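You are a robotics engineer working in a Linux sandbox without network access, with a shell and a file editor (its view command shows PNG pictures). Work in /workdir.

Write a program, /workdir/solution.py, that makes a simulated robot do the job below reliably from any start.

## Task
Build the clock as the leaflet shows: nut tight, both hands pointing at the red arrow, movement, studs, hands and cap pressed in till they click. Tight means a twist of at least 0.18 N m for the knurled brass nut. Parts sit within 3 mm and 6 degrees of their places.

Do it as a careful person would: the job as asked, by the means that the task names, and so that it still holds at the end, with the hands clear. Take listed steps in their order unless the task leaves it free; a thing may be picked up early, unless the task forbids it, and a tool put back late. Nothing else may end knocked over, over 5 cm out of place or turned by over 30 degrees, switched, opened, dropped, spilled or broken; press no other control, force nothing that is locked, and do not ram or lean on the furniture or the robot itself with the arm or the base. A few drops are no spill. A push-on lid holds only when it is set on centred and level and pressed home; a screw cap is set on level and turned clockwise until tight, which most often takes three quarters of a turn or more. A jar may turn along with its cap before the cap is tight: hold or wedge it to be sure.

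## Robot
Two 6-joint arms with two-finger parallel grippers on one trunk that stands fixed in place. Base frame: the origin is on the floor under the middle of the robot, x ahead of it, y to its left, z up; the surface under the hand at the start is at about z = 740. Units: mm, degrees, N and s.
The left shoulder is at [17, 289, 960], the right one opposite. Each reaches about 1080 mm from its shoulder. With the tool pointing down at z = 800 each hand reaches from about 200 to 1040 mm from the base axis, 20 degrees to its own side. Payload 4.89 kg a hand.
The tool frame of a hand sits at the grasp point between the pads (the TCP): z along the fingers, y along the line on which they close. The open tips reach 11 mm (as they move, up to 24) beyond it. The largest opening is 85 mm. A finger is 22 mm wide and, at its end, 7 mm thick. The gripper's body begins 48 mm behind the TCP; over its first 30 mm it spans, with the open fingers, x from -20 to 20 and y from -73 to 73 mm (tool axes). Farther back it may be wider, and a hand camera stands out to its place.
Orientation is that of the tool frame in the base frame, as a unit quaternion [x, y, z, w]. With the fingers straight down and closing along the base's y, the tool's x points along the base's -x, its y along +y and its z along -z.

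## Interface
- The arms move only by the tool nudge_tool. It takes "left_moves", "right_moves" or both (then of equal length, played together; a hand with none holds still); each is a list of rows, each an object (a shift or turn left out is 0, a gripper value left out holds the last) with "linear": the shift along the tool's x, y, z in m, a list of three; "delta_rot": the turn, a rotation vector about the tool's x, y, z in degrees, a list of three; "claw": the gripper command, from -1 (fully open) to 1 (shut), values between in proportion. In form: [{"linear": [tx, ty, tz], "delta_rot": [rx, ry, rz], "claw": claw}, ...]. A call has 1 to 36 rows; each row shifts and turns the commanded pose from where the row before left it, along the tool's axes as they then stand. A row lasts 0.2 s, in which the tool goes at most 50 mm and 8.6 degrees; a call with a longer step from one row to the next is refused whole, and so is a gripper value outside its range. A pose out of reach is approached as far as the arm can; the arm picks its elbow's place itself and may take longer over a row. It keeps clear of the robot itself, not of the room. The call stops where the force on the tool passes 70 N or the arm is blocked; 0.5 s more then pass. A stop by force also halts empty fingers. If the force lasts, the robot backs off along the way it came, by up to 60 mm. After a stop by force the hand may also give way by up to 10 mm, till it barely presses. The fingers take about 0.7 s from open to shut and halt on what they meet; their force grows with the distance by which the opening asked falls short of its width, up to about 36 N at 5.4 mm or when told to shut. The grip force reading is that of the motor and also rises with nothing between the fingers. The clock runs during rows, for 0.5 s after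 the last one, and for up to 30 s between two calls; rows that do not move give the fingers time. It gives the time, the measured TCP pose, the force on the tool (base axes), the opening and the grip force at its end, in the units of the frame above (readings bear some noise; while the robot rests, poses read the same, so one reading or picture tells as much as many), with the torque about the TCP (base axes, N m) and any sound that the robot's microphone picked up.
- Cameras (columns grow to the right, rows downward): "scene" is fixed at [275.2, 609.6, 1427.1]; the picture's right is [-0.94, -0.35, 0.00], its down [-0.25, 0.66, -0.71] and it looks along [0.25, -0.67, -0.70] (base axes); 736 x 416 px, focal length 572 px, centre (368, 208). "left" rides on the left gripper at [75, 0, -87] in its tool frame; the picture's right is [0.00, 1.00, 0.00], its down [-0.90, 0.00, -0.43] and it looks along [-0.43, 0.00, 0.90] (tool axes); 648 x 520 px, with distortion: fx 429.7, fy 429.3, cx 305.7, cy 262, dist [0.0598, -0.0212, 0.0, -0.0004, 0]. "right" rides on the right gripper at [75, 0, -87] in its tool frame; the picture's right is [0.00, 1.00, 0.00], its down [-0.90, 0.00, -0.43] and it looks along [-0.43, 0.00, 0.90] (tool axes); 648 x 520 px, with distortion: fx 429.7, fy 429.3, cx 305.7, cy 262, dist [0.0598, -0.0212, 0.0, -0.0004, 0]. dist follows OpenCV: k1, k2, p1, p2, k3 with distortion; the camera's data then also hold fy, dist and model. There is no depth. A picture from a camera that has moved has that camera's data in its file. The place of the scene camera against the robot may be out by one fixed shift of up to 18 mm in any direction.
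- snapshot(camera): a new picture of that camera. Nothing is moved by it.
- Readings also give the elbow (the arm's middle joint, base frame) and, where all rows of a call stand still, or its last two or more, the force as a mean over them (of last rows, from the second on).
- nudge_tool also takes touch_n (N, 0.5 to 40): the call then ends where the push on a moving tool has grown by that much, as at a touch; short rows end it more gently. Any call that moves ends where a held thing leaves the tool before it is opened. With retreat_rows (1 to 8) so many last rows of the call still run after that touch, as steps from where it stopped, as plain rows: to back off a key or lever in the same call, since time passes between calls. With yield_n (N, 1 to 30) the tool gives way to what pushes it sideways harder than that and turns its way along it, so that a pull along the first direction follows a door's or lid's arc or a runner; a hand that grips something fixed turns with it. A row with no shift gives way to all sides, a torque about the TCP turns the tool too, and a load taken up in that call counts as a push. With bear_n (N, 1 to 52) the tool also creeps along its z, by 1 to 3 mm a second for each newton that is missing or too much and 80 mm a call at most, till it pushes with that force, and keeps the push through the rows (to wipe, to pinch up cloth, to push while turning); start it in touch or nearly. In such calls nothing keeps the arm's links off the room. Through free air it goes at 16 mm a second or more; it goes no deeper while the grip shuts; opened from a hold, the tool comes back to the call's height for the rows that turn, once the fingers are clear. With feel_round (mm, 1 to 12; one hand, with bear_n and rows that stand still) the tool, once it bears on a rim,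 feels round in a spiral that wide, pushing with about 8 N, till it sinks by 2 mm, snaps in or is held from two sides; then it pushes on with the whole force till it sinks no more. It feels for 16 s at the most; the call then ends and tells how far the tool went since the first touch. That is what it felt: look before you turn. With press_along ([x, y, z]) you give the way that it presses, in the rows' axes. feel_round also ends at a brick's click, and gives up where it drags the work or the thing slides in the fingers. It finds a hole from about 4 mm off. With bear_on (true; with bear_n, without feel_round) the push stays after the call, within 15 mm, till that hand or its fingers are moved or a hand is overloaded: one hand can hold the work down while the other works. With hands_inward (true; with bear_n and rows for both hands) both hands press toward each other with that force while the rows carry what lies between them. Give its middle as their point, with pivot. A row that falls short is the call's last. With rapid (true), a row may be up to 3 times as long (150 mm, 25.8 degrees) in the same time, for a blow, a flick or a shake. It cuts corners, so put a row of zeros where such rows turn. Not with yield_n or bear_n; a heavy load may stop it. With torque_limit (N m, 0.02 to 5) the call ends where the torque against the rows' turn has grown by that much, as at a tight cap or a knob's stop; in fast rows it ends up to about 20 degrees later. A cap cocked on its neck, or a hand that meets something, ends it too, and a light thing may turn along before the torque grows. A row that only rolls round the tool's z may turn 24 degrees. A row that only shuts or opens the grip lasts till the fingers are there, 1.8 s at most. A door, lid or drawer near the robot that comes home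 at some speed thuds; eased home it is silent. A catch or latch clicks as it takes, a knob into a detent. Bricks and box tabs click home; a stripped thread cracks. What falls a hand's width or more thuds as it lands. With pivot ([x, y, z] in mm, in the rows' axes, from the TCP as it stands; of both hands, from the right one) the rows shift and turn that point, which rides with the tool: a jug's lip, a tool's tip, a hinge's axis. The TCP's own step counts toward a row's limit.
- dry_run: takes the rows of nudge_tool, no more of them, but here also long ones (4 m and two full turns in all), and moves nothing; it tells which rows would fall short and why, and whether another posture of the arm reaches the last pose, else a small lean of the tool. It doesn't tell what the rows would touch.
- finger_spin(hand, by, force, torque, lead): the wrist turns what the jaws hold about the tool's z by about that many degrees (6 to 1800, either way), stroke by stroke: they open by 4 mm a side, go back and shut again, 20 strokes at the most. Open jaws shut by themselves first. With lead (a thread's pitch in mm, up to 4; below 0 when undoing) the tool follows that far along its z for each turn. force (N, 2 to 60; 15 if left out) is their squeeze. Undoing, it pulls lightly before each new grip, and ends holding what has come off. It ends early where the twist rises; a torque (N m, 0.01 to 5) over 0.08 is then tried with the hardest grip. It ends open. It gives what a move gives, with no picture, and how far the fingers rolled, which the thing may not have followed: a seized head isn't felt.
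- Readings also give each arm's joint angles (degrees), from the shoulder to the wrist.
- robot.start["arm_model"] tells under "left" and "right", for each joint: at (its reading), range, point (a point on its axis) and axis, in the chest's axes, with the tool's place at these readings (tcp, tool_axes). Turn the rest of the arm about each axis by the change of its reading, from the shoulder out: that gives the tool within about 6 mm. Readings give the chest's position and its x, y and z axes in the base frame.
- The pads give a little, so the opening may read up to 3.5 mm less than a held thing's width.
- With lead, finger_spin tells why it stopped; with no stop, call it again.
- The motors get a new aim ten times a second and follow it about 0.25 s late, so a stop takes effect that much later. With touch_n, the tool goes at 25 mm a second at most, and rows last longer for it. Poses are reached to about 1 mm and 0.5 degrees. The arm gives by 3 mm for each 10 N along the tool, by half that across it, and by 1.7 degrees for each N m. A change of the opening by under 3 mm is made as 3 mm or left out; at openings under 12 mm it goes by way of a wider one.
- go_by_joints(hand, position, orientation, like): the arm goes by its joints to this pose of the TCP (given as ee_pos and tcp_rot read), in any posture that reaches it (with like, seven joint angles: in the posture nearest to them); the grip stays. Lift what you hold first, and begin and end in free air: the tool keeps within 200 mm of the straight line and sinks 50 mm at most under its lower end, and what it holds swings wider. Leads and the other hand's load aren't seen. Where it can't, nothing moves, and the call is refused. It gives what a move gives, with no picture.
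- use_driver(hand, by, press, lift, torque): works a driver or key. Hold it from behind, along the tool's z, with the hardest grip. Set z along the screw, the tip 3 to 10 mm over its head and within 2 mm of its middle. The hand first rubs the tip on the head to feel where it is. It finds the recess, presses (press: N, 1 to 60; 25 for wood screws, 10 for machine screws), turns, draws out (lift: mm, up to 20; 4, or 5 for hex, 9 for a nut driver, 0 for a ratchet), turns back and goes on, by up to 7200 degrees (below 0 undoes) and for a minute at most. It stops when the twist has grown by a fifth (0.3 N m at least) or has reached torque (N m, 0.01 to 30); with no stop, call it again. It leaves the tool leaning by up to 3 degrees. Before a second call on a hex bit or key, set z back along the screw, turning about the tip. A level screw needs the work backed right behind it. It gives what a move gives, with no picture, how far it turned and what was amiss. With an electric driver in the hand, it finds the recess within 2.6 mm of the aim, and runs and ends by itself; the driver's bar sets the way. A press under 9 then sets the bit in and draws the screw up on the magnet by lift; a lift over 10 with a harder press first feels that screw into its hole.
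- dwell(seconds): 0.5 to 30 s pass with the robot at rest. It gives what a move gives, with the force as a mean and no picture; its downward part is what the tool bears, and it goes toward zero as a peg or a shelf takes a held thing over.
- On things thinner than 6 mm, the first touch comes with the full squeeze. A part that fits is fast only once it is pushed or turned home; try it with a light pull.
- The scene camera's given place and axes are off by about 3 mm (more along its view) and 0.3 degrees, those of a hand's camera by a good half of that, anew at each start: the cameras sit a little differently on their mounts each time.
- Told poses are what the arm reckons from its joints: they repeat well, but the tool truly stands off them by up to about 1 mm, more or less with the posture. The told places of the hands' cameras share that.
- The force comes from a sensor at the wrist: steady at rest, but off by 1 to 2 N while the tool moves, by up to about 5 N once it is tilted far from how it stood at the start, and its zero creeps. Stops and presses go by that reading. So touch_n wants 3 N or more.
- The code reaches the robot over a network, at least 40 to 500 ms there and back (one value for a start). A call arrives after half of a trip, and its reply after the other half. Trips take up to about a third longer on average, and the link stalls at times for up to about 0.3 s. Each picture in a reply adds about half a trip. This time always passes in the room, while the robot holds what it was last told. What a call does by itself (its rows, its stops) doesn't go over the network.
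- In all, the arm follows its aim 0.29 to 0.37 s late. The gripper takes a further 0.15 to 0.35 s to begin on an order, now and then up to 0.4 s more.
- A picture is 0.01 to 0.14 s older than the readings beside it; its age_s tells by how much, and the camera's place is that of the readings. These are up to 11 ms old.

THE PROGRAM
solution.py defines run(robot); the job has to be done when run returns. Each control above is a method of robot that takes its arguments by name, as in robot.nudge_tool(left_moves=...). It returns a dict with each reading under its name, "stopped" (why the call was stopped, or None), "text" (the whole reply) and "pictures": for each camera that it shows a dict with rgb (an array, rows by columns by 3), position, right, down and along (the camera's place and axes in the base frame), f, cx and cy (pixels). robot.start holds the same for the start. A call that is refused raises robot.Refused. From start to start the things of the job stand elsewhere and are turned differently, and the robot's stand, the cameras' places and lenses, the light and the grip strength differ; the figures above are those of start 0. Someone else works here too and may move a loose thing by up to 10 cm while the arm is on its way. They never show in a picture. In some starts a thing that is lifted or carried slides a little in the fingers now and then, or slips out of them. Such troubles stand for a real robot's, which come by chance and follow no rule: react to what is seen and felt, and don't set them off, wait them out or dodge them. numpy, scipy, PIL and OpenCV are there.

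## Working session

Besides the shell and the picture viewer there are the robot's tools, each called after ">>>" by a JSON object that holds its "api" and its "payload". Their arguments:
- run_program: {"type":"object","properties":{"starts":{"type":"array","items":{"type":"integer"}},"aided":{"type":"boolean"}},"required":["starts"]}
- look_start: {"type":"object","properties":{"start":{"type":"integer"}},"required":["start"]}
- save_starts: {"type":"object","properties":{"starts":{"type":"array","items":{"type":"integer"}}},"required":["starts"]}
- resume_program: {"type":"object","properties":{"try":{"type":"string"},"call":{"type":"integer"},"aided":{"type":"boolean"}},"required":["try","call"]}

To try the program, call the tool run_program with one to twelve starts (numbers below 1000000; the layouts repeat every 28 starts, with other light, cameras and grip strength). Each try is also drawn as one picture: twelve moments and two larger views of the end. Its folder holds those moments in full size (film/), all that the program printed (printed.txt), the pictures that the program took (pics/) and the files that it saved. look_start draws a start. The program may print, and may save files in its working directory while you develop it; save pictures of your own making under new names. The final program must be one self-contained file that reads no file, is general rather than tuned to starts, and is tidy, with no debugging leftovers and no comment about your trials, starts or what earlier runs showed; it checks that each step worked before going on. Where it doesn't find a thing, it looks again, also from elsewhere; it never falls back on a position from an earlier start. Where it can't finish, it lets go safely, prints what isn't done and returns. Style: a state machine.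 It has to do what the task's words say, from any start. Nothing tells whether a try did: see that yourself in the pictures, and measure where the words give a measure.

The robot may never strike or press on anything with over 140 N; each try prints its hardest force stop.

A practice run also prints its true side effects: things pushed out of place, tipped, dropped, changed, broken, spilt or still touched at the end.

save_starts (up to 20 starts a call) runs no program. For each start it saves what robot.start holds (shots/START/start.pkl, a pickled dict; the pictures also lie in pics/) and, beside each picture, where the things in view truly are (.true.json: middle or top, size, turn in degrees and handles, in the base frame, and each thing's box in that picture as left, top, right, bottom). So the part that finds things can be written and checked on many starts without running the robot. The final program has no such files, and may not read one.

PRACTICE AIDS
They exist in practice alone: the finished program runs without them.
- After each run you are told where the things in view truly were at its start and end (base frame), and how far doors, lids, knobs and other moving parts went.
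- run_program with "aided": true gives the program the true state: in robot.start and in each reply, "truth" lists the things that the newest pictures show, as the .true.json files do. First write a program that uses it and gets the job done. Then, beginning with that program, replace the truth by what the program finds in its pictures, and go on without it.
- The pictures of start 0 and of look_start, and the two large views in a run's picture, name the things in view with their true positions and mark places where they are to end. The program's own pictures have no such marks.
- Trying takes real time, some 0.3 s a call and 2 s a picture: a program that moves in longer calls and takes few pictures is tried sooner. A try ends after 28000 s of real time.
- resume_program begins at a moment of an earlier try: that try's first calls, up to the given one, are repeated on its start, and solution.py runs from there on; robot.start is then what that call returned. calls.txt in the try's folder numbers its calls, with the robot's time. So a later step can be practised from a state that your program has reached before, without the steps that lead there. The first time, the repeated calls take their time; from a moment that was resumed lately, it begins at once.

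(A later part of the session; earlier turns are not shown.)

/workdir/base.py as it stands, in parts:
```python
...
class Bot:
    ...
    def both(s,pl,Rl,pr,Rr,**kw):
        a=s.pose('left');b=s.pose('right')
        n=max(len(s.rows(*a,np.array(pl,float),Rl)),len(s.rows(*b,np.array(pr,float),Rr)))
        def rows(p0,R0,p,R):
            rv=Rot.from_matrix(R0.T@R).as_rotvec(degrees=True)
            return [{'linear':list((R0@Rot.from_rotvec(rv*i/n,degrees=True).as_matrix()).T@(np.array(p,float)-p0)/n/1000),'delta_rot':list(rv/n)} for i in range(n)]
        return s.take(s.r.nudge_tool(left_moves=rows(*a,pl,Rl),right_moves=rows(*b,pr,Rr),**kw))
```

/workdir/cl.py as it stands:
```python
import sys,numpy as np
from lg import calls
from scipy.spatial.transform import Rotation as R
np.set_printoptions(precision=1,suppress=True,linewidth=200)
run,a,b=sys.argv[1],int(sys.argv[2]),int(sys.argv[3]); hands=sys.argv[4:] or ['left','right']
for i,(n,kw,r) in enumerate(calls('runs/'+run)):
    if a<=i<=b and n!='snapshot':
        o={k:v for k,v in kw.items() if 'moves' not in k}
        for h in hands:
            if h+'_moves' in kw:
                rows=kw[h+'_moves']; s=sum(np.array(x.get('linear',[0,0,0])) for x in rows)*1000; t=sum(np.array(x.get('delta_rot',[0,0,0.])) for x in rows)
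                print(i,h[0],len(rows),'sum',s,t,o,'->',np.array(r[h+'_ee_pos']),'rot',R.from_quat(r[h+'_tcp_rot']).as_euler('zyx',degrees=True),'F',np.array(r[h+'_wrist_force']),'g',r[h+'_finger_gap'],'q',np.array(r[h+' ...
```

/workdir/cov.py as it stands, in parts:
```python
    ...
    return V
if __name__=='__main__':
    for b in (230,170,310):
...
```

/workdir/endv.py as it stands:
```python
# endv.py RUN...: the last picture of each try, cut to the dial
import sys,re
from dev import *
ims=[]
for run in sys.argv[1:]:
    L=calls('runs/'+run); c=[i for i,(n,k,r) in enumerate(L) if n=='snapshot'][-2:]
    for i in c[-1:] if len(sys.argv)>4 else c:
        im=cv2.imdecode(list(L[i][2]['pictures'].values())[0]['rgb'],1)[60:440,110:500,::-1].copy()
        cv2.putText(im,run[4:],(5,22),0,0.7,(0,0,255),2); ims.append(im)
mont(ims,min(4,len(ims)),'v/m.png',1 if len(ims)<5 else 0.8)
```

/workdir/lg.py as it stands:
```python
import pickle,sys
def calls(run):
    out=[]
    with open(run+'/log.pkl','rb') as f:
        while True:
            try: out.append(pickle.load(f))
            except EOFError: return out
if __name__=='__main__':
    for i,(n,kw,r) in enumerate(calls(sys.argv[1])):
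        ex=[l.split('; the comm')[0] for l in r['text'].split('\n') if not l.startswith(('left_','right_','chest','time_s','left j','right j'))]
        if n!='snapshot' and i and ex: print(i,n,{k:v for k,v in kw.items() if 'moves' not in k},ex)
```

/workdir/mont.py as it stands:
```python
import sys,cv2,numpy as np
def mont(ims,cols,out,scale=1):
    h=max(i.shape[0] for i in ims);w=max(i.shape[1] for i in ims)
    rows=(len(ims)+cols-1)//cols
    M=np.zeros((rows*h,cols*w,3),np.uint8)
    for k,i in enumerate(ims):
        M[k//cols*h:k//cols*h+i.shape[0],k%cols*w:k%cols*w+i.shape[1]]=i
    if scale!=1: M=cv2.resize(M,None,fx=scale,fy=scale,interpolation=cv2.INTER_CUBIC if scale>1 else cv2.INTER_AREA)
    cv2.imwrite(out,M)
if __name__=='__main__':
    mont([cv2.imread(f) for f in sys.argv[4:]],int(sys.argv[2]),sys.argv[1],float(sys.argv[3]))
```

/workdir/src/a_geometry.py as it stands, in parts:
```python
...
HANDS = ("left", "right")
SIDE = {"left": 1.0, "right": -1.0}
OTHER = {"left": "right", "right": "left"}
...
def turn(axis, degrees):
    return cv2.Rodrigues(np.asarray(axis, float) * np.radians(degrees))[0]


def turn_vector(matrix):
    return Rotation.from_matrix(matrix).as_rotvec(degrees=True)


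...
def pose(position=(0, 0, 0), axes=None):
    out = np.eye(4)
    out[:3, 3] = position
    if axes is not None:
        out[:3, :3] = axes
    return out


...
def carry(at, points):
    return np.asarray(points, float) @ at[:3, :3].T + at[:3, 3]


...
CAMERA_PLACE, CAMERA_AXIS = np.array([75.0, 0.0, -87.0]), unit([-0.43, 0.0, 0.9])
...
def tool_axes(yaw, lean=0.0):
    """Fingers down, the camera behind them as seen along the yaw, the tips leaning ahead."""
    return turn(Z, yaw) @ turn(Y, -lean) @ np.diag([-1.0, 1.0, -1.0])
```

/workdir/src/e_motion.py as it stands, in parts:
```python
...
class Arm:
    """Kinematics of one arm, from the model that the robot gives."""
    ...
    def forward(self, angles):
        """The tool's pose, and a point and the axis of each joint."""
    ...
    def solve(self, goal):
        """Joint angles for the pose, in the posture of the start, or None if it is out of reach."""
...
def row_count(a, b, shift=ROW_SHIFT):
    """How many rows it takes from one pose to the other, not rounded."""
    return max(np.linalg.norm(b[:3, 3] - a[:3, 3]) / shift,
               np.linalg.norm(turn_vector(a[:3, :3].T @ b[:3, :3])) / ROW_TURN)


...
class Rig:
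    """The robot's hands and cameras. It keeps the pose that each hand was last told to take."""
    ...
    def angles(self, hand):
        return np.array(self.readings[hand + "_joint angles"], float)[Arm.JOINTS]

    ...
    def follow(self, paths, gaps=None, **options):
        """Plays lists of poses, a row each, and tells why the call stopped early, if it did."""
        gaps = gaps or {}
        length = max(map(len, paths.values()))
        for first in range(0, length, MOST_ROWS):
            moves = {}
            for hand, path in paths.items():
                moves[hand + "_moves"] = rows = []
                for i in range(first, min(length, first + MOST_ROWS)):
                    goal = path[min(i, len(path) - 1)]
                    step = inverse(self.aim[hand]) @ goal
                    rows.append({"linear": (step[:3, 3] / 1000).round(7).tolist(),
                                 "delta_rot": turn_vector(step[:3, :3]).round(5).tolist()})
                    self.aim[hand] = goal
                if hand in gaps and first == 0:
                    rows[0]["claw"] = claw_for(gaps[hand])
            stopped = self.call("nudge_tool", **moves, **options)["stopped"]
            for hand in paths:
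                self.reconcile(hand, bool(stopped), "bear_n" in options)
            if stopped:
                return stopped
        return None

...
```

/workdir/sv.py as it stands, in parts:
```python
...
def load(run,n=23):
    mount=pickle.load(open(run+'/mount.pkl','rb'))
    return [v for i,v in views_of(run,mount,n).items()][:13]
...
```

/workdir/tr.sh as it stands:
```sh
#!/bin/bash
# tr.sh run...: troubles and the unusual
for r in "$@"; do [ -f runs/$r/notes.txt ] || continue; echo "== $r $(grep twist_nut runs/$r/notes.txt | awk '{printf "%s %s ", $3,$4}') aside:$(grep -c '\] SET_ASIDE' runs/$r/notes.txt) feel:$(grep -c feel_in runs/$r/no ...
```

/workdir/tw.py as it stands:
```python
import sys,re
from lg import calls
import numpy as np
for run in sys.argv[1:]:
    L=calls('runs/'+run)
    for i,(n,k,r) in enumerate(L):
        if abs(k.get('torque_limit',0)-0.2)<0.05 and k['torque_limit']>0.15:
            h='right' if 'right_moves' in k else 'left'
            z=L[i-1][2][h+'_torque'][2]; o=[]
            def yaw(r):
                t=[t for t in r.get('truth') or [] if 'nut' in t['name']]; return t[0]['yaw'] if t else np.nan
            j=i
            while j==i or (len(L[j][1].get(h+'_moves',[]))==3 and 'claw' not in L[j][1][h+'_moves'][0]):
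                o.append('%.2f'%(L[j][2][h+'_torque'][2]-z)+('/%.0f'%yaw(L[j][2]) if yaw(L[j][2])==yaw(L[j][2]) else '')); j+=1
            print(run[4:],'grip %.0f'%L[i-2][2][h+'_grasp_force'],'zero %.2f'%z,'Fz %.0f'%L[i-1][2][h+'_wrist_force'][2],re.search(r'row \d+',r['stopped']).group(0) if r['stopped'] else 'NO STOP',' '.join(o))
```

>>> {"api": "run_program", "payload": {"starts": [75,51,52,53,54,59,60,56], "aided": true}}

```text
start 75: the program ran to its end; ended at 987 s after 559 calls; force stops 0; side effects: none; picture: runs/032_start75/film.png
truly, at the start (base frame, mm): marbled clock dial middle [673.0, 25.0, 748.0], turned -89.0 degrees; yellow centre cover middle [752.0, 271.0, 745.0], turned -32.0 degrees; steel washer middle [738.0, -219.0, 758.0], turned -86.0 degrees; small orange stud middle [574.0, 317.0, 748.0], turned 36.0 degrees; large teal stud middle [431.0, 159.0, 750.0], turned -13.0 degrees; small orange stud middle [588.0, 184.0, 760.0], turned -90.0 degrees; small orange stud middle [664.0, 256.0, 748.0], turned -121.0 degrees; small orange stud middle [666.0, 214.0, 748.0], turned 80.0 degrees; large teal stud middle [630.0, 184.0, 760.0], turned -90.0 degrees; small orange stud middle [533.0, -74.0, 748.0], turned 154.0 degrees; small orange stud middle [540.0, -148.0, 750.0], turned -180.0 degrees; large teal stud middle [368.0, -82.0, 750.0], turned -10.0 degrees; large teal stud middle [672.0, -125.0, 750.0], turned 90.0 degrees; small orange stud middle [633.0, -170.0, 760.0], turned -90.0 degrees; small orange stud middle [633.0, -212.0, 760.0], turned -90.0 degrees; clock movement middle [729.0, 182.0, 758.0], turned -174.0 degrees
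truly, at the end (base frame, mm): marbled clock dial middle [672.0, 27.0, 748.0], turned -89.0 degrees; yellow centre cover middle [672.0, 27.0, 762.0], turned -46.0 degrees; small orange stud middle [632.0, 93.0, 758.0], turned 126.0 degrees; large teal stud middle [673.0, -50.0, 758.0], turned -13.0 degrees; small orange stud middle [739.0, -10.0, 758.0], turned -134.0 degrees; small orange stud middle [738.0, 67.0, 758.0], turned 55.0 degrees; small orange stud middle [709.0, 94.0, 758.0], turned 146.0 degrees; large teal stud middle [749.0, 28.0, 758.0], turned -105.0 degrees; small orange stud middle [606.0, -13.0, 758.0], turned -109.0 degrees; small orange stud middle [604.0, 64.0, 758.0], turned 0.0 degrees; large teal stud middle [595.0, 26.0, 758.0], turned -10.0 degrees; large teal stud middle [670.0, 104.0, 758.0], turned 30.0 degrees; small orange stud middle [711.0, -39.0, 758.0], turned -89.0 degrees; small orange stud middle [634.0, -40.0, 758.0], turned -88.0 degrees; knurled brass nut middle [672.0, 27.0, 774.0], turned -146.0 degrees; short hour hand middle [690.0, 27.0, 782.0], turned -89.0 degrees
real time 1497 s, cpu 167 s

start 51: the program ran to its end; ended at 1165 s after 592 calls; force stops 1, the hardest at 94 N; side effects: none; picture: runs/032_start51/film.png
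truly, at the start (base frame, mm): marbled clock dial middle [471.0, 45.0, 748.0], turned -6.0 degrees; yellow centre cover middle [708.0, 292.0, 745.0], turned -177.0 degrees; steel washer middle [741.0, -205.0, 758.0], turned -88.0 degrees; small orange stud middle [530.0, 302.0, 748.0], turned -167.0 degrees; large teal stud middle [552.0, 250.0, 750.0], turned 104.0 degrees; small orange stud middle [506.0, 211.0, 748.0], turned -47.0 degrees; small orange stud middle [638.0, 333.0, 748.0], turned 95.0 degrees; small orange stud middle [673.0, 233.0, 748.0], turned -6.0 degrees; large teal stud middle [633.0, 188.0, 760.0], turned -90.0 degrees; small orange stud middle [514.0, -122.0, 748.0], turned -89.0 degrees; small orange stud middle [547.0, -153.0, 750.0], turned 56.0 degrees; large teal stud middle [462.0, -168.0, 750.0], turned 161.0 degrees; large teal stud middle [634.0, -137.0, 760.0], turned -90.0 degrees; small orange stud middle [634.0, -179.0, 760.0], turned -90.0 degrees; small orange stud middle [666.0, -225.0, 750.0], turned 127.0 degrees; clock movement middle [780.0, 47.0, 758.0], turned 64.0 degrees
truly, at the end (base frame, mm): marbled clock dial middle [470.0, 46.0, 748.0], turned -7.0 degrees; yellow centre cover middle [469.0, 47.0, 762.0], turned 172.0 degrees; small orange stud middle [424.0, -15.0, 758.0], turned 104.0 degrees; large teal stud middle [393.0, 55.0, 758.0], turned 89.0 degrees; small orange stud middle [541.0, 76.0, 758.0], turned 52.0 degrees; small orange stud middle [399.0, 16.0, 758.0], turned 151.0 degrees; small orange stud middle [439.0, 117.0, 758.0], turned 133.0 degrees; large teal stud middle [546.0, 37.0, 758.0], turned -98.0 degrees; small orange stud middle [531.0, 0.0, 758.0], turned -64.0 degrees; small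 orange stud middle [500.0, -25.0, 758.0], turned 101.0 degrees; large teal stud middle [479.0, 123.0, 758.0], turned 170.0 degrees; large teal stud middle [461.0, -30.0, 758.0], turned -82.0 degrees; small orange stud middle [516.0, 108.0, 758.0], turned -80.0 degrees; small orange stud middle [408.0, 92.0, 758.0], turned 16.0 degrees; knurled brass nut middle [470.0, 46.0, 774.0], turned -90.0 degrees; short hour hand middle [472.0, 65.0, 782.0], turned -7.0 degrees
real time 1684 s, cpu 149 s

start 52: the program ran to its end; ended at 944 s after 491 calls; force stops 0; side effects: none; picture: runs/032_start52/film.png
truly, at the start (base frame, mm): marbled clock dial middle [697.0, -66.0, 748.0], turned -91.0 degrees; yellow centre cover middle [649.0, 247.0, 745.0], turned -150.0 degrees; steel washer middle [694.0, -381.0, 758.0], turned -100.0 degrees; small orange stud middle [463.0, 181.0, 748.0], turned -100.0 degrees; large teal stud middle [463.0, 139.0, 750.0], turned -99.0 degrees; small orange stud middle [479.0, 35.0, 748.0], turned 109.0 degrees; small orange stud middle [562.0, 179.0, 760.0], turned -87.0 degrees; small orange stud middle [564.0, 137.0, 760.0], turned -87.0 degrees; large teal stud middle [567.0, 95.0, 760.0], turned -87.0 degrees; small orange stud middle [471.0, -200.0, 748.0], turned 10.0 degrees; small orange stud middle [532.0, -291.0, 760.0], turned -87.0 degrees; large teal stud middle [446.0, -322.0, 750.0], turned -73.0 degrees; large teal stud middle [571.0, -247.0, 760.0], turned -87.0 degrees; small orange stud middle [574.0, -289.0, 760.0], turned -87.0 degrees; small orange stud middle [565.0, -367.0, 748.0], turned 116.0 degrees; clock movement middle [688.0, 96.0, 758.0], turned -175.0 degrees
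truly, at the end (base frame, mm): marbled clock dial middle [693.0, -70.0, 748.0], turned -90.0 degrees; yellow centre cover middle [694.0, -71.0, 762.0], turned -165.0 degrees; small orange stud middle [732.0, -4.0, 758.0], turned 111.0 degrees; large teal stud middle [616.0, -70.0, 758.0], turned -83.0 degrees; small orange stud middle [627.0, -32.0, 758.0], turned 126.0 degrees; small orange stud middle [627.0, -109.0, 758.0], turned -86.0 degrees; small orange stud middle [760.0, -109.0, 758.0], turned -117.0 degrees; large teal stud middle [770.0, -70.0, 758.0], turned -87.0 degrees; small orange stud middle [655.0, -4.0, 758.0], turned -103.0 degrees; small orange stud middle [655.0, -137.0, 758.0], turned -86.0 degrees; large teal stud middle [693.0, 7.0, 758.0], turned -43.0 degrees; large teal stud middle [693.0, -147.0, 758.0], turned -88.0 degrees; small orange stud middle [732.0, -137.0, 758.0], turned -72.0 degrees; small orange stud middle [760.0, -32.0, 758.0], turned -119.0 degrees; clock movement middle [693.0, -70.0, 773.0], turned -89.0 degrees; knurled brass nut middle [693.0, -70.0, 774.0], turned -165.0 degrees
real time 1377 s, cpu 121 s

start 53: the program ran to its end; ended at 1039 s after 567 calls; force stops 0; side effects: none; picture: runs/032_start53/film.png
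truly, at the start (base frame, mm): marbled clock dial middle [626.0, -38.0, 748.0], turned 93.0 degrees; yellow centre cover middle [815.0, -22.0, 745.0], turned -91.0 degrees; steel washer middle [798.0, -252.0, 758.0], turned -112.0 degrees; small orange stud middle [597.0, 256.0, 748.0], turned 96.0 degrees; large teal stud middle [593.0, 167.0, 760.0], turned -94.0 degrees; small orange stud middle [594.0, 94.0, 748.0], turned -19.0 degrees; small orange stud middle [660.0, 236.0, 748.0], turned -45.0 degrees; small orange stud middle [755.0, 213.0, 748.0], turned 39.0 degrees; large teal stud middle [706.0, 127.0, 750.0], turned 126.0 degrees; small orange stud middle [641.0, -178.0, 760.0], turned -90.0 degrees; small orange stud middle [594.0, -198.0, 748.0], turned 161.0 degrees; large teal stud middle [531.0, -270.0, 750.0], turned 167.0 degrees; large teal stud middle [683.0, -178.0, 760.0], turned -90.0 degrees; small orange stud middle [719.0, -237.0, 748.0], turned -30.0 degrees; small orange stud middle [706.0, -294.0, 750.0], turned -144.0 degrees; clock movement middle [780.0, 147.0, 758.0], turned 74.0 degrees
truly, at the end (base frame, mm): marbled clock dial middle [627.0, -38.0, 748.0], turned 93.0 degrees; yellow centre cover middle [627.0, -38.0, 762.0], turned -88.0 degrees; small orange stud middle [691.0, 4.0, 758.0], turned 73.0 degrees; large teal stud middle [704.0, -33.0, 758.0], turned -90.0 degrees; small orange stud middle [562.0, -80.0, 758.0], turned 57.0 degrees; small orange stud middle [669.0, -102.0, 758.0], turned 78.0 degrees; small orange stud middle [662.0, 31.0, 758.0], turned 144.0 degrees; large teal stud middle [623.0, 39.0, 758.0], turned 114.0 degrees; small orange stud middle [558.0, -3.0, 758.0], turned -71.0 degrees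; small orange stud middle [696.0, -72.0, 758.0], turned -140.0 degrees; large teal stud middle [631.0, -115.0, 758.0], turned 170.0 degrees; large teal stud middle [550.0, -42.0, 758.0], turned -87.0 degrees; small orange stud middle [592.0, -106.0, 758.0], turned -68.0 degrees; small orange stud middle [585.0, 27.0, 758.0], turned 12.0 degrees; knurled brass nut middle [627.0, -38.0, 774.0], turned 80.0 degrees; short hour hand middle [608.0, -39.0, 782.0], turned 93.0 degrees
real time 1525 s, cpu 160 s

start 54: the program ran to its end; ended at 912 s after 500 calls; force stops 0; side effects: none; picture: runs/032_start54/film.png
truly, at the start (base frame, mm): marbled clock dial middle [616.0, -55.0, 748.0], turned 3.0 degrees; yellow centre cover middle [681.0, 229.0, 745.0], turned -142.0 degrees; steel washer middle [784.0, -280.0, 758.0], turned -92.0 degrees; small orange stud middle [616.0, 261.0, 748.0], turned 35.0 degrees; large teal stud middle [520.0, 140.0, 760.0], turned -73.0 degrees; small orange stud middle [532.0, 100.0, 760.0], turned -73.0 degrees; small orange stud middle [643.0, 201.0, 748.0], turned 170.0 degrees; small orange stud middle [684.0, 136.0, 748.0], turned 75.0 degrees; large teal stud middle [735.0, 113.0, 750.0], turned 88.0 degrees; small orange stud middle [532.0, -199.0, 748.0], turned -120.0 degrees; small orange stud middle [520.0, -246.0, 748.0], turned 65.0 degrees; large teal stud middle [583.0, -314.0, 760.0], turned -92.0 degrees; large teal stud middle [628.0, -231.0, 760.0], turned -92.0 degrees; small orange stud middle [661.0, -311.0, 748.0], turned -159.0 degrees; small orange stud middle [625.0, -315.0, 760.0], turned -92.0 degrees; clock movement middle [764.0, -48.0, 758.0], turned -110.0 degrees
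truly, at the end (base frame, mm): marbled clock dial middle [613.0, -56.0, 748.0], turned 4.0 degrees; yellow centre cover middle [613.0, -57.0, 762.0], turned -153.0 degrees; steel washer middle [613.0, -56.0, 769.0], turned -75.0 degrees; small orange stud middle [543.0, -23.0, 758.0], turned 128.0 degrees; large teal stud middle [618.0, -133.0, 758.0], turned -85.0 degrees; small orange stud middle [646.0, 13.0, 758.0], turned -70.0 degrees; small orange stud middle [549.0, -100.0, 758.0], turned -114.0 degrees; small orange stud middle [656.0, -120.0, 758.0], turned 100.0 degrees; large teal stud middle [690.0, -51.0, 758.0], turned 77.0 degrees; small orange stud middle [682.0, -90.0, 758.0], turned -124.0 degrees; small orange stud middle [579.0, -126.0, 758.0], turned -133.0 degrees; large teal stud middle [536.0, -62.0, 758.0], turned -58.0 degrees; large teal stud middle [607.0, 20.0, 758.0], turned -72.0 degrees; small orange stud middle [570.0, 7.0, 758.0], turned -154.0 degrees; small orange stud middle [677.0, -13.0, 758.0], turned -118.0 degrees; clock movement middle [613.0, -56.0, 773.0], turned 4.0 degrees
real time 1408 s, cpu 121 s

start 59: the program ran to its end; ended at 1031 s after 543 calls; force stops 0; side effects: none; picture: runs/032_start59/film.png
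truly, at the start (base frame, mm): marbled clock dial middle [768.0, 24.0, 748.0], turned -85.0 degrees; yellow centre cover middle [908.0, 386.0, 745.0], turned -36.0 degrees; steel washer middle [830.0, -276.0, 758.0], turned -91.0 degrees; small orange stud middle [614.0, 303.0, 748.0], turned -171.0 degrees; large teal stud middle [691.0, 230.0, 760.0], turned -90.0 degrees; small orange stud middle [657.0, 177.0, 748.0], turned 89.0 degrees; small orange stud middle [733.0, 272.0, 760.0], turned -90.0 degrees; small orange stud middle [768.0, 258.0, 748.0], turned 34.0 degrees; large teal stud middle [733.0, 188.0, 760.0], turned -90.0 degrees; small orange stud middle [624.0, -78.0, 748.0], turned -146.0 degrees; small orange stud middle [601.0, -154.0, 748.0], turned 79.0 degrees; large teal stud middle [586.0, -208.0, 750.0], turned -99.0 degrees; large teal stud middle [725.0, -116.0, 760.0], turned -87.0 degrees; small orange stud middle [727.0, -158.0, 760.0], turned -87.0 degrees; small orange stud middle [734.0, -248.0, 750.0], turned -178.0 degrees; clock movement middle [857.0, 204.0, 758.0], turned -30.0 degrees
truly, at the end (base frame, mm): marbled clock dial middle [766.0, 27.0, 748.0], turned -90.0 degrees; yellow centre cover middle [766.0, 28.0, 762.0], turned -51.0 degrees; small orange stud middle [728.0, 94.0, 758.0], turned 149.0 degrees; large teal stud middle [689.0, 27.0, 758.0], turned -105.0 degrees; small orange stud middle [805.0, 94.0, 758.0], turned 129.0 degrees; small orange stud middle [805.0, -40.0, 758.0], turned -89.0 degrees; small orange stud middle [833.0, 66.0, 758.0], turned -31.0 degrees; large teal stud middle [767.0, -50.0, 758.0], turned -105.0 degrees; small orange stud middle [728.0, -40.0, 758.0], turned -98.0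 degrees; small orange stud middle [700.0, -12.0, 758.0], turned -134.0 degrees; large teal stud middle [766.0, 104.0, 758.0], turned -85.0 degrees; large teal stud middle [843.0, 27.0, 758.0], turned -86.0 degrees; small orange stud middle [833.0, -11.0, 758.0], turned -72.0 degrees; small orange stud middle [700.0, 65.0, 758.0], turned -32.0 degrees; knurled brass nut middle [766.0, 27.0, 774.0], turned -3.0 degrees; short hour hand middle [785.0, 27.0, 782.0], turned -91.0 degrees
real time 1554 s, cpu 176 s

start 60: the program ran to its end; ended at 1149 s after 521 calls; force stops 0; side effects: none; picture: runs/032_start60/film.png
truly, at the start (base frame, mm): marbled clock dial middle [634.0, 36.0, 748.0], turned -86.0 degrees; yellow centre cover middle [738.0, 285.0, 745.0], turned -94.0 degrees; steel washer middle [685.0, -234.0, 758.0], turned -95.0 degrees; small orange stud middle [551.0, 318.0, 748.0], turned -42.0 degrees; large teal stud middle [496.0, 264.0, 760.0], turned -119.0 degrees; small orange stud middle [498.0, 155.0, 748.0], turned 44.0 degrees; small orange stud middle [712.0, 293.0, 758.0], turned -130.0 degrees; small orange stud middle [568.0, 232.0, 748.0], turned -164.0 degrees; large teal stud middle [633.0, 219.0, 750.0], turned 44.0 degrees; small orange stud middle [539.0, -115.0, 748.0], turned -143.0 degrees; small orange stud middle [487.0, -191.0, 748.0], turned 91.0 degrees; large teal stud middle [562.0, -281.0, 750.0], turned 178.0 degrees; large teal stud middle [598.0, -144.0, 760.0], turned -90.0 degrees; small orange stud middle [598.0, -186.0, 760.0], turned -90.0 degrees; small orange stud middle [599.0, -228.0, 760.0], turned -90.0 degrees; clock movement middle [716.0, 199.0, 758.0], turned 0.0 degrees
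truly, at the end (base frame, mm): marbled clock dial middle [632.0, 35.0, 748.0], turned -87.0 degrees; yellow centre cover middle [632.0, 35.0, 762.0], turned -105.0 degrees; small orange stud middle [666.0, 104.0, 758.0], turned 102.0 degrees; large teal stud middle [555.0, 30.0, 758.0], turned -130.0 degrees; small orange stud middle [597.0, -34.0, 758.0], turned 87.0 degrees; small orange stud middle [563.0, 69.0, 758.0], turned 139.0 degrees; small orange stud middle [568.0, -8.0, 758.0], turned 62.0 degrees; large teal stud middle [709.0, 39.0, 758.0], turned 33.0 degrees; small orange stud middle [696.0, 77.0, 758.0], turned -157.0 degrees; small orange stud middle [589.0, 99.0, 758.0], turned -94.0 degrees; large teal stud middle [627.0, 112.0, 758.0], turned -178.0 degrees; large teal stud middle [636.0, -42.0, 758.0], turned -86.0 degrees; small orange stud middle [701.0, 0.0, 758.0], turned -86.0 degrees; small orange stud middle [674.0, -29.0, 758.0], turned -84.0 degrees; knurled brass nut middle [632.0, 35.0, 774.0], turned 122.0 degrees; short hour hand middle [651.0, 36.0, 782.0], turned -87.0 degrees
real time 1649 s, cpu 126 s

start 56: the program ran to its end; ended at 1024 s after 561 calls; force stops 0; side effects: none; picture: runs/032_start56/film.png
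truly, at the start (base frame, mm): marbled clock dial middle [656.0, -22.0, 748.0], turned 179.0 degrees; yellow centre cover middle [690.0, 269.0, 745.0], turned 112.0 degrees; steel washer middle [709.0, -290.0, 758.0], turned -80.0 degrees; small orange stud middle [473.0, 234.0, 748.0], turned -94.0 degrees; large teal stud middle [454.0, 76.0, 750.0], turned -92.0 degrees; small orange stud middle [496.0, 138.0, 748.0], turned 57.0 degrees; small orange stud middle [558.0, 288.0, 748.0], turned 142.0 degrees; small orange stud middle [625.0, 186.0, 748.0], turned 29.0 degrees; large teal stud middle [583.0, 138.0, 760.0], turned -90.0 degrees; small orange stud middle [436.0, -141.0, 750.0], turned 143.0 degrees; small orange stud middle [541.0, -220.0, 760.0], turned -90.0 degrees; large teal stud middle [489.0, -285.0, 750.0], turned 53.0 degrees; large teal stud middle [583.0, -178.0, 760.0], turned -90.0 degrees; small orange stud middle [583.0, -220.0, 760.0], turned -90.0 degrees; small orange stud middle [616.0, -259.0, 748.0], turned -166.0 degrees; clock movement middle [723.0, 139.0, 758.0], turned -15.0 degrees
truly, at the end (base frame, mm): marbled clock dial middle [655.0, -22.0, 748.0], turned 179.0 degrees; yellow centre cover middle [656.0, -22.0, 762.0], turned 110.0 degrees; small orange stud middle [723.0, 15.0, 758.0], turned 52.0 degrees; large teal stud middle [657.0, 55.0, 758.0], turned -78.0 degrees; small orange stud middle [618.0, 46.0, 758.0], turned 109.0 degrees; small orange stud middle [721.0, -62.0, 758.0], turned 116.0 degrees; small orange stud middle [589.0, 18.0, 758.0], turned 151.0 degrees; large teal stud middle [578.0, -20.0, 758.0], turned -91.0 degrees; small orange stud middle [695.0, 44.0, 758.0], turned -40.0 degrees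; small orange stud middle [588.0, -59.0, 758.0], turned -31.0 degrees; large teal stud middle [732.0, -23.0, 758.0], turned 66.0 degrees; large teal stud middle [653.0, -99.0, 758.0], turned -91.0 degrees; small orange stud middle [615.0, -87.0, 758.0], turned -76.0 degrees; small orange stud middle [692.0, -89.0, 758.0], turned -150.0 degrees; clock movement middle [655.0, -22.0, 773.0], turned 179.0 degrees; knurled brass nut middle [655.0, -22.0, 774.0], turned 119.0 degrees
real time 1644 s, cpu 214 s
```

```bash
cd /workdir; R=$(cd runs; ls -d 032_*); ./tr.sh $R; python3 tw.py $R | cut -c1-200; python3 endv.py $R
```

```text
== 032_start51 True 0.22  aside:3 feel:6 1.3 -0.6   0
[60] cover: the cover has been moved
[389] orange 7: a move was stopped: stopped in row 6 (right hand): the force on the tool passed its limit at 94 N (the readings ar
[591] The clock is built.
== 032_start52 True 0.35  aside:1 feel:9 -0.3 0.4   0
[490] The clock is built.
== 032_start53 True 0.32  aside:5 feel:5 1.1 -0.5   0
[566] The clock is built.
== 032_start54 True 0.26  aside:1 feel:5 1.3 0.5   0
[499] The clock is built.
== 032_start56 True 0.27  aside:2 feel:7 -1.2 0.1   0
[42] movement: the other hand didn't get hold of it
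[64] movement: the movement isn't where it was seen
[560] The clock is built.
== 032_start59 True 0.37  aside:2 feel:6 0.5 -0.6   0
[32] movement: the movement has been moved
[542] The clock is built.
== 032_start60 True 0.26  aside:2 feel:8 0.5 -0.1   0
[520] The clock is built.
== 032_start75 True 0.26  aside:4 feel:5 0.6 0.4   0
[209] teal 9: none is in sight that can be grasped
[558] The clock is built.
start51 grip 28 zero 0.03 Fz 5 row 3 -0.28 0.18 0.19 0.15 0.12 0.11 0.12 0.18 0.13 0.17 0.15
start52 grip 38 zero -0.02 Fz 3 row 3 -0.05/-154 0.16/-157 0.21/-161 0.26/-164 0.37/-166
start53 grip 38 zero 0.02 Fz 7 row 2 -0.27 0.23 0.23 0.30
start54 grip 38 zero -0.02 Fz 7 row 3 -0.12 0.21 0.26 0.28
start56 grip 26 zero 0.01 Fz 4 row 5 -0.13 0.13 0.14 0.19 0.20 0.17 0.16 0.18 0.24 0.19 0.16
start59 grip 42 zero 0.08 Fz 6 row 3 -0.33 0.20 0.21 0.23 0.22 0.15 0.10 0.15 0.22 0.25 0.19
start60 grip 35 zero 0.03 Fz 6 row 3 -0.23 0.22 0.17 0.16 0.13 0.15 0.19 0.19 0.17 0.14 0.21
start75 grip 45 zero -0.02 Fz 6 row 2 -0.23 0.28
```

View /workdir/v/m.png

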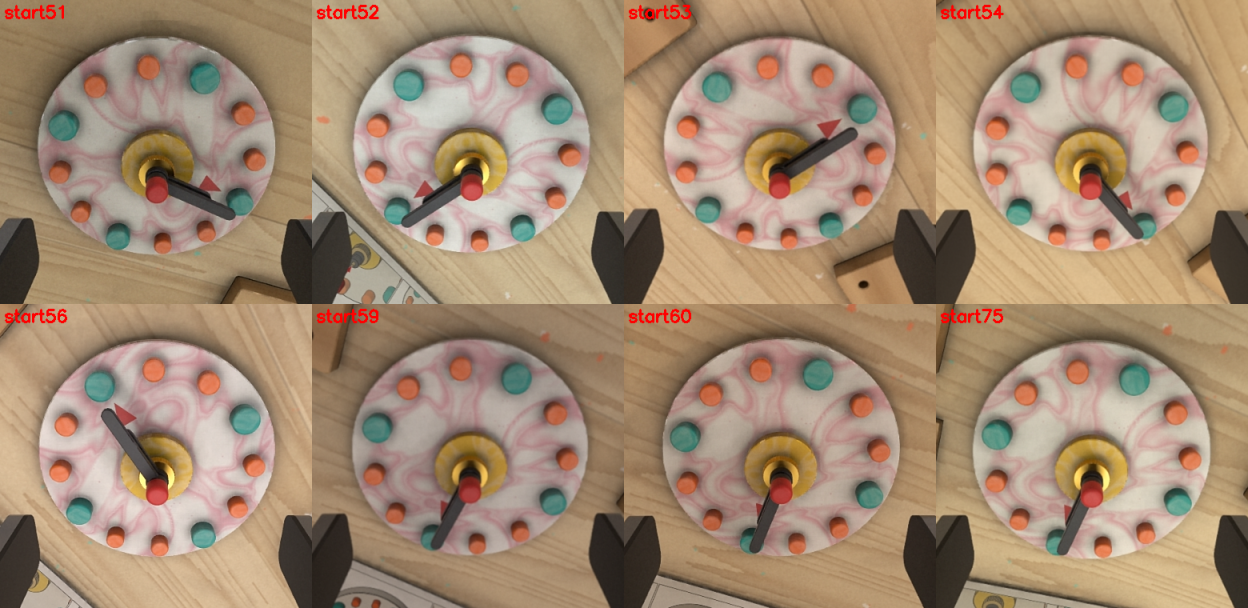

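```bash
cd /workdir; grep -B22 -A8 "passed its limit" runs/032_start51/notes.txt | cut -c1-260; python3 cl.py 032_start51 380 392
```

```text
[358]    grip right 6.0 27N
[359] HAND_OVER orange stud at 5 o'clock t722
[362]    fit_held moved [1.6 0.  0.1] turn 0.0 m0.02 err[ 2.4  1.9 -1. ] y111 t100
[363]    touch 6N 0.4 
[364]    grip left 14.8 29N
[368] SET_IN orange stud at 5 o'clock t742
[370]    locate_dial True [469.5  46.2 739.9] b83.0
[370]    fit_held moved [0.  0.1 0.1] turn 0.0 m0.21 err[0.1 0.3 0.6] y101 t1
[372]    touch 7N 8.0 stop
[373]    touch 14N 13.9 stop heard: snap
[375] CHECK orange stud at 5 o'clock t757
[376]    locate_dial True [469.3  46.2 739.8] b82.9
[376]    fit_seat orange stud at 5 o'clock m0.05 d0.2 turn 0.0
[376]    errand G(right PASS_ON c18 open21 lean2 oran([532.1 302.9 748. ] t92 b-169 m0.05))
[376] LOOK orange stud at 7 o'clock t757
[380]    look_closer oran([532.9 304.2 748.2] t92 b-170 m0.08) err[ 0.5  1.2 -0. ] y-167 t92
[380]     G(right PASS_ON c17 open21 lean2 oran([532.9 304.2 748.2] t92 b-170 m0.08))
[380] PICK orange stud at 7 o'clock t766
[382]    adjust [-0.1 -0.4  0.3] m0.07
[384]    touch 5N -0.3 
[385]    grip right 5.6 27N
[386] HAND_OVER orange stud at 7 o'clock t779
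[389] orange stud at 7 o'clock: a move was stopped: stopped in row 6 (right hand): the force on the tool passed its limit at 94 N (the readings are from after the stop) (hand on the other arm)
[389] RECOVER orange stud at 7 o'clock t785
[389] SET_ASIDE orange stud at 7 o'clock t785
[392]    touch 4N 6.3 stop
[394] SURVEY orange stud at 7 o'clock t796
[408]    take_stock dial [470.4  46.5 741.1] b83.0 racks 2 rest True n=7 ora(637,336,8 t92 m0.06) ora(673,229,8 t92 m0.08) ora(666,-225,6 t180 m0.14) ora(618,100,8 t92 m0.27) cap(716,-350,7 t0 m0.13) hou(710,-104,20 t0 m0.14) min(711,-148,20 t0 m0.10) cpu3
[408]    errand G(left PASS_ON c16 open21 lean2 oran([614.1  95.9 748.2] t92 b44 m0.27))
[408] LOOK orange stud at 7 o'clock t813
[412]    look_closer oran([615.4  96.4 748.2] t92 b45 m0.06) err[ 1.3  2.3 -0. ] y-31 t92
381 r 19 sum [13.4 21.9 24. ] [   1.7    0.2 -150.4] {} -> [546.5 306.5 810.4] rot [ -10.2    2.1 -179.5] F [ 0.9  0.  -0.3] g 20.8 q [ 107.    91.3 -142.5] None
383 r 1 sum [-0.9  0.3 14.6] [-0.  -0.  -0.3] {} -> [546.4 306.3 796.7] rot [ -10.7    2.1 -179.5] F [0.1 0.  0. ] g 20.8 q [ 108.4   91.2 -143. ] None
384 r 7 sum [-1.3  0.  30. ] [-0. -0. -0.] {'touch_n': 5.0} -> [545.5 306.1 766.4] rot [ -10.7    2.1 -179.5] F [ 0.2 -0.2  0.1] g 20.8 q [ 111.3   91.2 -143. ] None
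385 r 1 sum [0 0 0] [0. 0. 0.] {} -> [545.6 306.2 766.5] rot [ -10.7    2.1 -179.5] F [ 0.3 -0.1  0.5] g 5.6 q [ 111.3   91.2 -143. ] None
386 r 3 sum [  1.6  -0.  -45. ] [0. 0. 0.] {} -> [545.6 306.3 811.1] rot [ -10.7    2.1 -179.5] F [ 0.4 -0.9 -0.6] g 5.6 q [ 107.1   91.2 -143. ] None
387 l 16 sum [ -81.8 -295.2  157.1] [44.8 -0.4 -2.6] {} -> [485.8 213.2 972.6] rot [-178.7    4.2  151.7] F [-8.1 -9.3  6.5] g 34.0 q [122.3  61.5  -5.8] None
387 r 16 sum [ 129.2  236.  -157.3] [ 32.8 -32.3  98.2] {} -> [539.  212.  849.4] rot [  20.2   -4.9 -169.9] F [ 9.3  9.7 -5.9] g 5.6 q [ 118.5   79.1 -120.2] None
388 l 3 sum [-31.3 -88.7  85.3] [16.5  3.9 -2. ] {} -> [492.2 191.7 969.4] rot [179.7   3.4 149.3] F [-19.4  18.6  14. ] g 34.4 q [123.9  59.1  -2.5] None
389 r 10 sum [ 134.4  145.1 -108.3] [ 24.  -27.3  66.5] {} -> [537.  145.4 852.7] rot [  49.6   -5.9 -164.9] F [4.8 6.5 1. ] g 5.6 q [126.2  74.3 -96.4] stopped in row 6 (right hand): the force on the tool passed its limit 
390 l 11 sum [  63.7  233.9 -117.9] [-34.3   3.4  -1.9] {} -> [ 424.5  430.6 1001.2] rot [ 179.     0.1 -180. ] F [ 1.2  0.  -0.6] g 32.0 q [108.   89.9 -22.3] None
390 r 11 sum [ 61.6 -61.6  34.5] [ 5.9 13.7 86.1] {} -> [604.3  88.9 806. ] rot [ 135.     0.8 -179.6] F [ 0.1 -0.4 -0.6] g 5.6 q [124.1  90.1 -12.3] None
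391 l 1 sum [-5.5 -0.7  1.2] [0.  0.1 1. ] {} -> [430.  429.4 999.6] rot [ 180.     0.1 -180. ] F [ 0.8 -0.1 -0.5] g 32.0 q [108.5  89.9 -22.7] None
392 r 12 sum [ 1.1 -3.1 46.7] [-0.4  0.8  0. ] {'touch_n': 4.0} -> [606.   86.2 765.6] rot [ 134.8   -0.  -179.9] F [ 0.1 -0.2  0.8] g 5.6 q [126.7  89.9 -12.7] stopped in row 12 (right hand): the force on the tool changed by as mu
```

```bash
cd /workdir; cat > dy.py <<'E'
import sys
from lg import calls
for run in sys.argv[1:]:
    last=None; o=[]
    for i,(n,k,r) in enumerate(calls('runs/'+run)):
        t=[t for t in r.get('truth') or [] if 'dial' in t['name']]
        if t:
            now=(t[0]['centre'][0],t[0]['centre'][1],t[0]['yaw'])
            if last is None or max(abs(a-b) for a,b in zip(now,last))>1: o.append('%d:%s'%(i,'%.0f,%.0f,%.0f'%now)); last=now
    print(run,' '.join(o))
E
python3 dy.py 032_start59 032_start52 032_start60; grep "twist_nut\|TIGHTEN" runs/032_start59/notes.txt;
```

```text
032_start59 0:768,24,-85 173:770,25,-88 286:768,26,-89 370:766,27,-90
032_start52 0:697,-66,-91 101:695,-67,-91 330:693,-69,-90
032_start60 0:634,36,-86 496:632,35,-87
[124] TIGHTEN nut t260
[173]    twist_nut True 0.37
```

```bash
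cd /workdir; ls runs/032_start51/film | head -20; python3 - <<'E'
import pickle
d=pickle.load(open('/workdir/shots/0/start.pkl','rb')); 
for k,v in d['arm_model']['left'].items(): print(k,v)
E
cp runs/032_start51/film/$(ls runs/032_start51/film | sed -n 8p) v/f.png
```

```text
00_0s.png
01_36s.png
02_93s.png
03_138s.png
04_218s.png
05_275s.png
06_385s.png
07_477s.png
08_659s.png
09_902s.png
10_1003s.png
11_1165s.png
at [18.16, 10.54, 0.0, 93.88, 104.48, 89.99, 18.19]
range [[-170.0, 170.0], [-95.0, 112.0], [0.0, 0.0], [2.0, 164.0], [-66.0, 273.0], [-170.0, 170.0], [-175.0, 175.0]]
point [[60.0, 420.0, 0.0], [17.0, 288.9, 0.0], [17.0, 288.9, 0.0], [131.7, 389.1, 417.8], [492.4, 270.8, 320.1], [452.8, 150.1, 320.1], [547.9, 118.9, 220.2]]
axis [[0.0, 0.0, -1.0], [0.3117, 0.9502, 0.0], [0.0, 0.0, 0.0], [0.3117, 0.9502, 0.0], [-0.3117, -0.9502, 0.0], [0.9502, -0.3117, 0.0009], [-0.0008, 0.0005, 1.0]]
slides [False, False, False, False, False, False, False]
tcp [548.1, 118.8, 78.2]
tool_axes [[-1.0, -0.0005, -0.0008], [-0.0005, 1.0, -0.0005], [0.0008, -0.0005, -1.0]]
```

View /workdir/runs/032_start51/film.png

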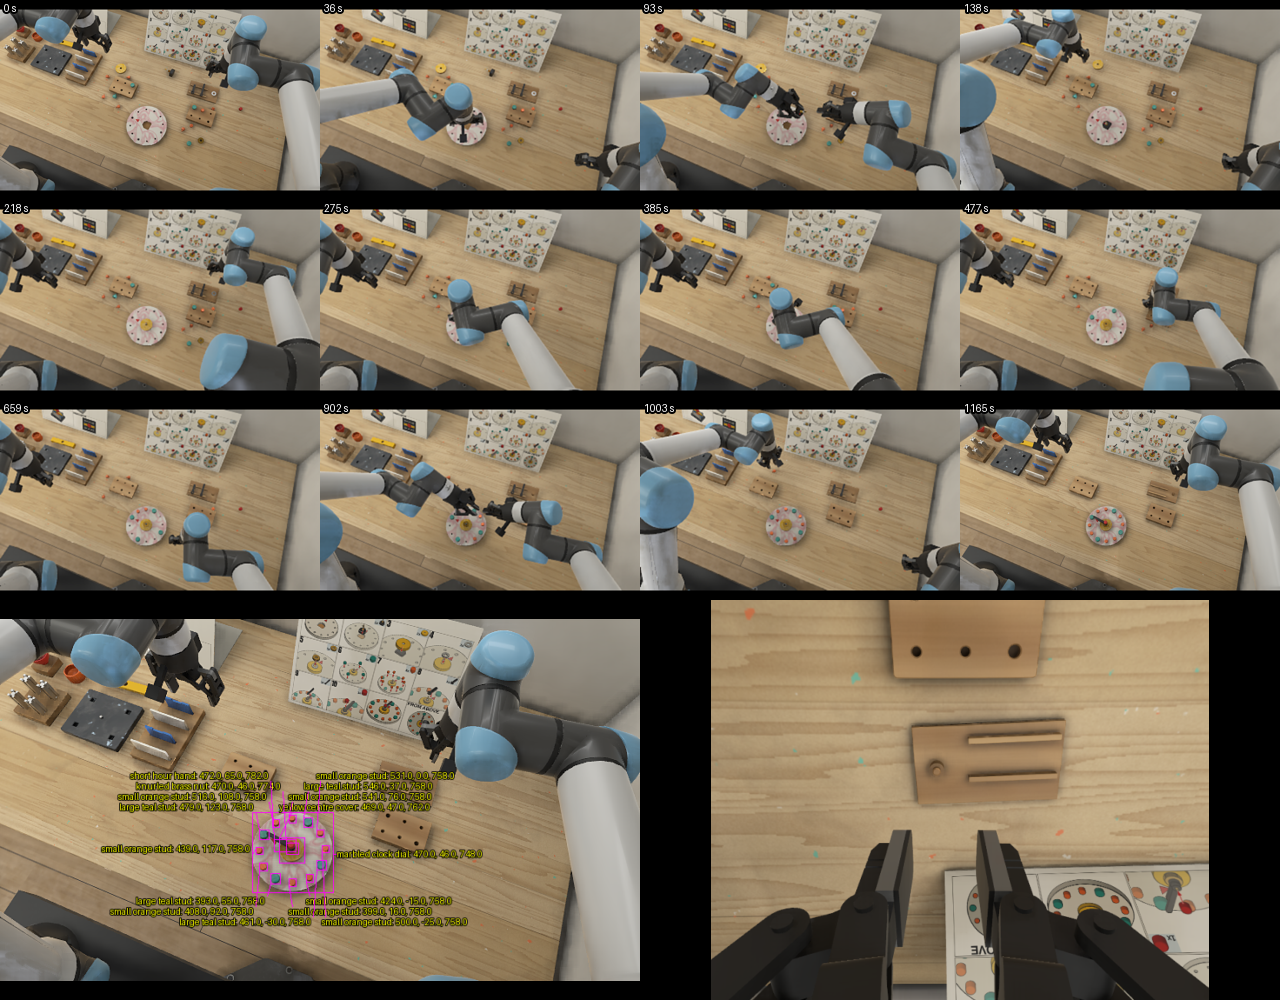

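```bash
cd /workdir; cat > aa.py <<'E'
# aa.py RUN...: least distance between the arms along all logged free moves; and against a parked other arm
from dev import *
def skel(arm,q,gap=60):
    T,P,A=arm.forward(q)
    w3=P[4]+A[4]*((P[5]-P[4])@A[4])
    segs=[(P[1],P[2],58),(P[2],P[3],45),(P[3],P[4],45),(P[4],w3,45),(w3,carry(T,-80*Z),45),(carry(T,(0,-45,-45)),carry(T,(0,45,-45)),25),(carry(T,(40,0,-87)),carry(T,CAMERA_PLACE),32),(carry(T,(0,-gap/2,5)),carry(T,(0,gap/2,5)),14)]
    pts=np.vstack([np.linspace(a,b,8) for a,b,r in segs]); return pts,np.repeat([r for *_,r in segs],8)
def dist(a,b): return (np.linalg.norm(a[0][:,None]-b[0],axis=2)-a[1][:,None]-b[1]).min()
if __name__=='__main__':
  parks=[(430,430,1000),(360,540,1020),(380,600,1020)]
  for run in sys.argv[1:]:
    L=calls('runs/'+run)
    class R: start=L[0][2]
    rig=Rig(R); rd=dict(L[0][2]); worst=[]; wp=[[] for _ in parks]
    PK=[{h:skel(rig.arms[h],rig.arms[h].solve(pose((x,SIDE[h]*y,z),tool_axes(0)))) for h in HANDS} for x,y,z in parks]
    for i,(n,kw,r) in enumerate(L[1:],1):
        q0={h:np.array(rd[h+'_joint angles'])[Arm.JOINTS] for h in HANDS}; rd.update(r); q1={h:np.array(rd[h+'_joint angles'])[Arm.JOINTS] for h in HANDS}
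        if n!='nudge_tool': continue
        both='left_moves' in kw and 'right_moves' in kw
        S=[{h:skel(rig.arms[h],q0[h]+t*(q1[h]-q0[h])) for h in HANDS} for t in ((.15,.3,.45,.6,.8,1) if both else (1,))]
        d=[dist(s['left'],s['right']) for s in S]
        if both and min(d)<min(d[-1]-5,60) and len(kw['left_moves'])>2: worst.append((round(min(d)),i))
        for k in range(len(parks)):
            wp[k].append(min((round(dist(S[-1][h],PK[k][OTHER[h]])),i,round(rd[h+'_ee_pos'][0]),round(rd[h+'_ee_pos'][1])) for h in HANDS))
    print(run[4:],sorted(worst)[:4],[min(w) for w in wp])
E
python3 aa.py $(cd runs; ls -d 030_* 032_*)
```

```text
start33 [] [(239, 190, 492, -82), (265, 25, 454, -21), (265, 319, 453, -76)]
start38 [] [(258, 378, 542, 76), (323, 317, 496, 20), (324, 317, 496, 20)]
start42 [] [(120, 360, 534, -225), (213, 357, 431, -140), (212, 357, 431, -140)]
start45 [] [(331, 25, 736, -52), (339, 442, 465, -16), (340, 442, 465, -16)]
start47 [] [(292, 15, 640, 40), (310, 233, 508, -13), (310, 233, 508, -13)]
start48 [] [(326, 359, 496, 20), (324, 359, 496, 20), (325, 359, 496, 20)]
start49 [] [(312, 235, 734, 95), (323, 218, 496, -20), (324, 218, 496, -20)]
start50 [] [(304, 415, 646, 79), (322, 383, 496, 20), (323, 384, 496, 20)]
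start51 [(37, 390)] [(64, 383, 546, 306), (189, 377, 465, 249), (187, 377, 465, 249)]
start52 [] [(270, 25, 666, -80), (323, 205, 496, -19), (325, 200, 496, -19)]
start53 [] [(251, 456, 591, -107), (323, 260, 495, 20), (324, 260, 495, 20)]
start54 [] [(202, 346, 675, 235), (323, 344, 572, 149), (322, 344, 572, 149)]
start56 [] [(280, 43, 457, -36), (296, 46, 456, -36), (297, 46, 456, -36)]
start59 [] [(326, 355, 496, 20), (323, 355, 496, 20), (325, 355, 496, 20)]
start60 [] [(266, 239, 627, 115), (347, 362, 564, 70), (348, 362, 564, 70)]
start75 [] [(285, 406, 632, 93), (296, 242, 489, -13), (297, 242, 489, -13)]
```

```bash
cd /workdir; cat > short.py <<'E'
from dev import *
for run in sys.argv[1:]:
    L=calls('runs/'+run); rd=dict(L[0][2]); o=[]
    tool=lambda h: pose(rd[h+'_ee_pos'],Rotation.from_quat(rd[h+'_tcp_rot']).as_matrix())
    for i,(n,kw,r) in enumerate(L[1:],1):
        T={h:tool(h) for h in HANDS}; rd.update(r)
        if n!='nudge_tool' or r['stopped'] or any(k for k in kw if 'moves' not in k): continue
        for h in HANDS:
            for row in kw.get(h+'_moves',[]): T[h]=T[h]@pose(np.array(row.get('linear',[0,0,0]))*1000,turn(row.get('delta_rot',[0,0,0]),1))
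            if h+'_moves' in kw and len(kw[h+'_moves'])>4 and row_count(T[h],tool(h),20)>0.4: o.append('%d%s:%.0fmm,%.0fdeg,%s'%(i,h[0],np.linalg.norm((T[h]-tool(h))[:3,3]),np.linalg.norm(turn_vector(T[h][:3,:3].T@tool(h)[:3,:3])),'both' if len(kw)>1 else ''))
    print(run,o)
E
python3 short.py $(cd runs; ls -d 025_* 026_start{30,31,34,36,40,46} 030_* 032_*)
```

```text
025_start11 []
025_start13 []
025_start16 ['423l:225mm,71deg,both', '423r:263mm,54deg,both', '424l:222mm,69deg,both', '424r:231mm,47deg,both']
025_start27 ['418l:185mm,65deg,both', '418r:164mm,33deg,both', '419l:158mm,55deg,both', '419r:100mm,20deg,both']
025_start35 []
025_start4 []
025_start43 ['418l:195mm,26deg,both', '418r:241mm,84deg,both']
025_start9 []
026_start30 []
026_start31 []
026_start34 []
026_start36 []
026_start40 []
026_start46 []
030_start33 []
030_start38 []
030_start42 []
030_start45 []
030_start47 []
030_start48 ['368l:232mm,89deg,', '369l:232mm,88deg,', '370l:229mm,87deg,']
030_start49 ['227r:168mm,75deg,', '228r:161mm,72deg,']
030_start50 []
032_start51 ['387l:127mm,17deg,both', '387r:239mm,76deg,both']
032_start52 []
032_start53 []
032_start54 []
032_start56 []
032_start59 []
032_start60 []
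032_start75 []
```

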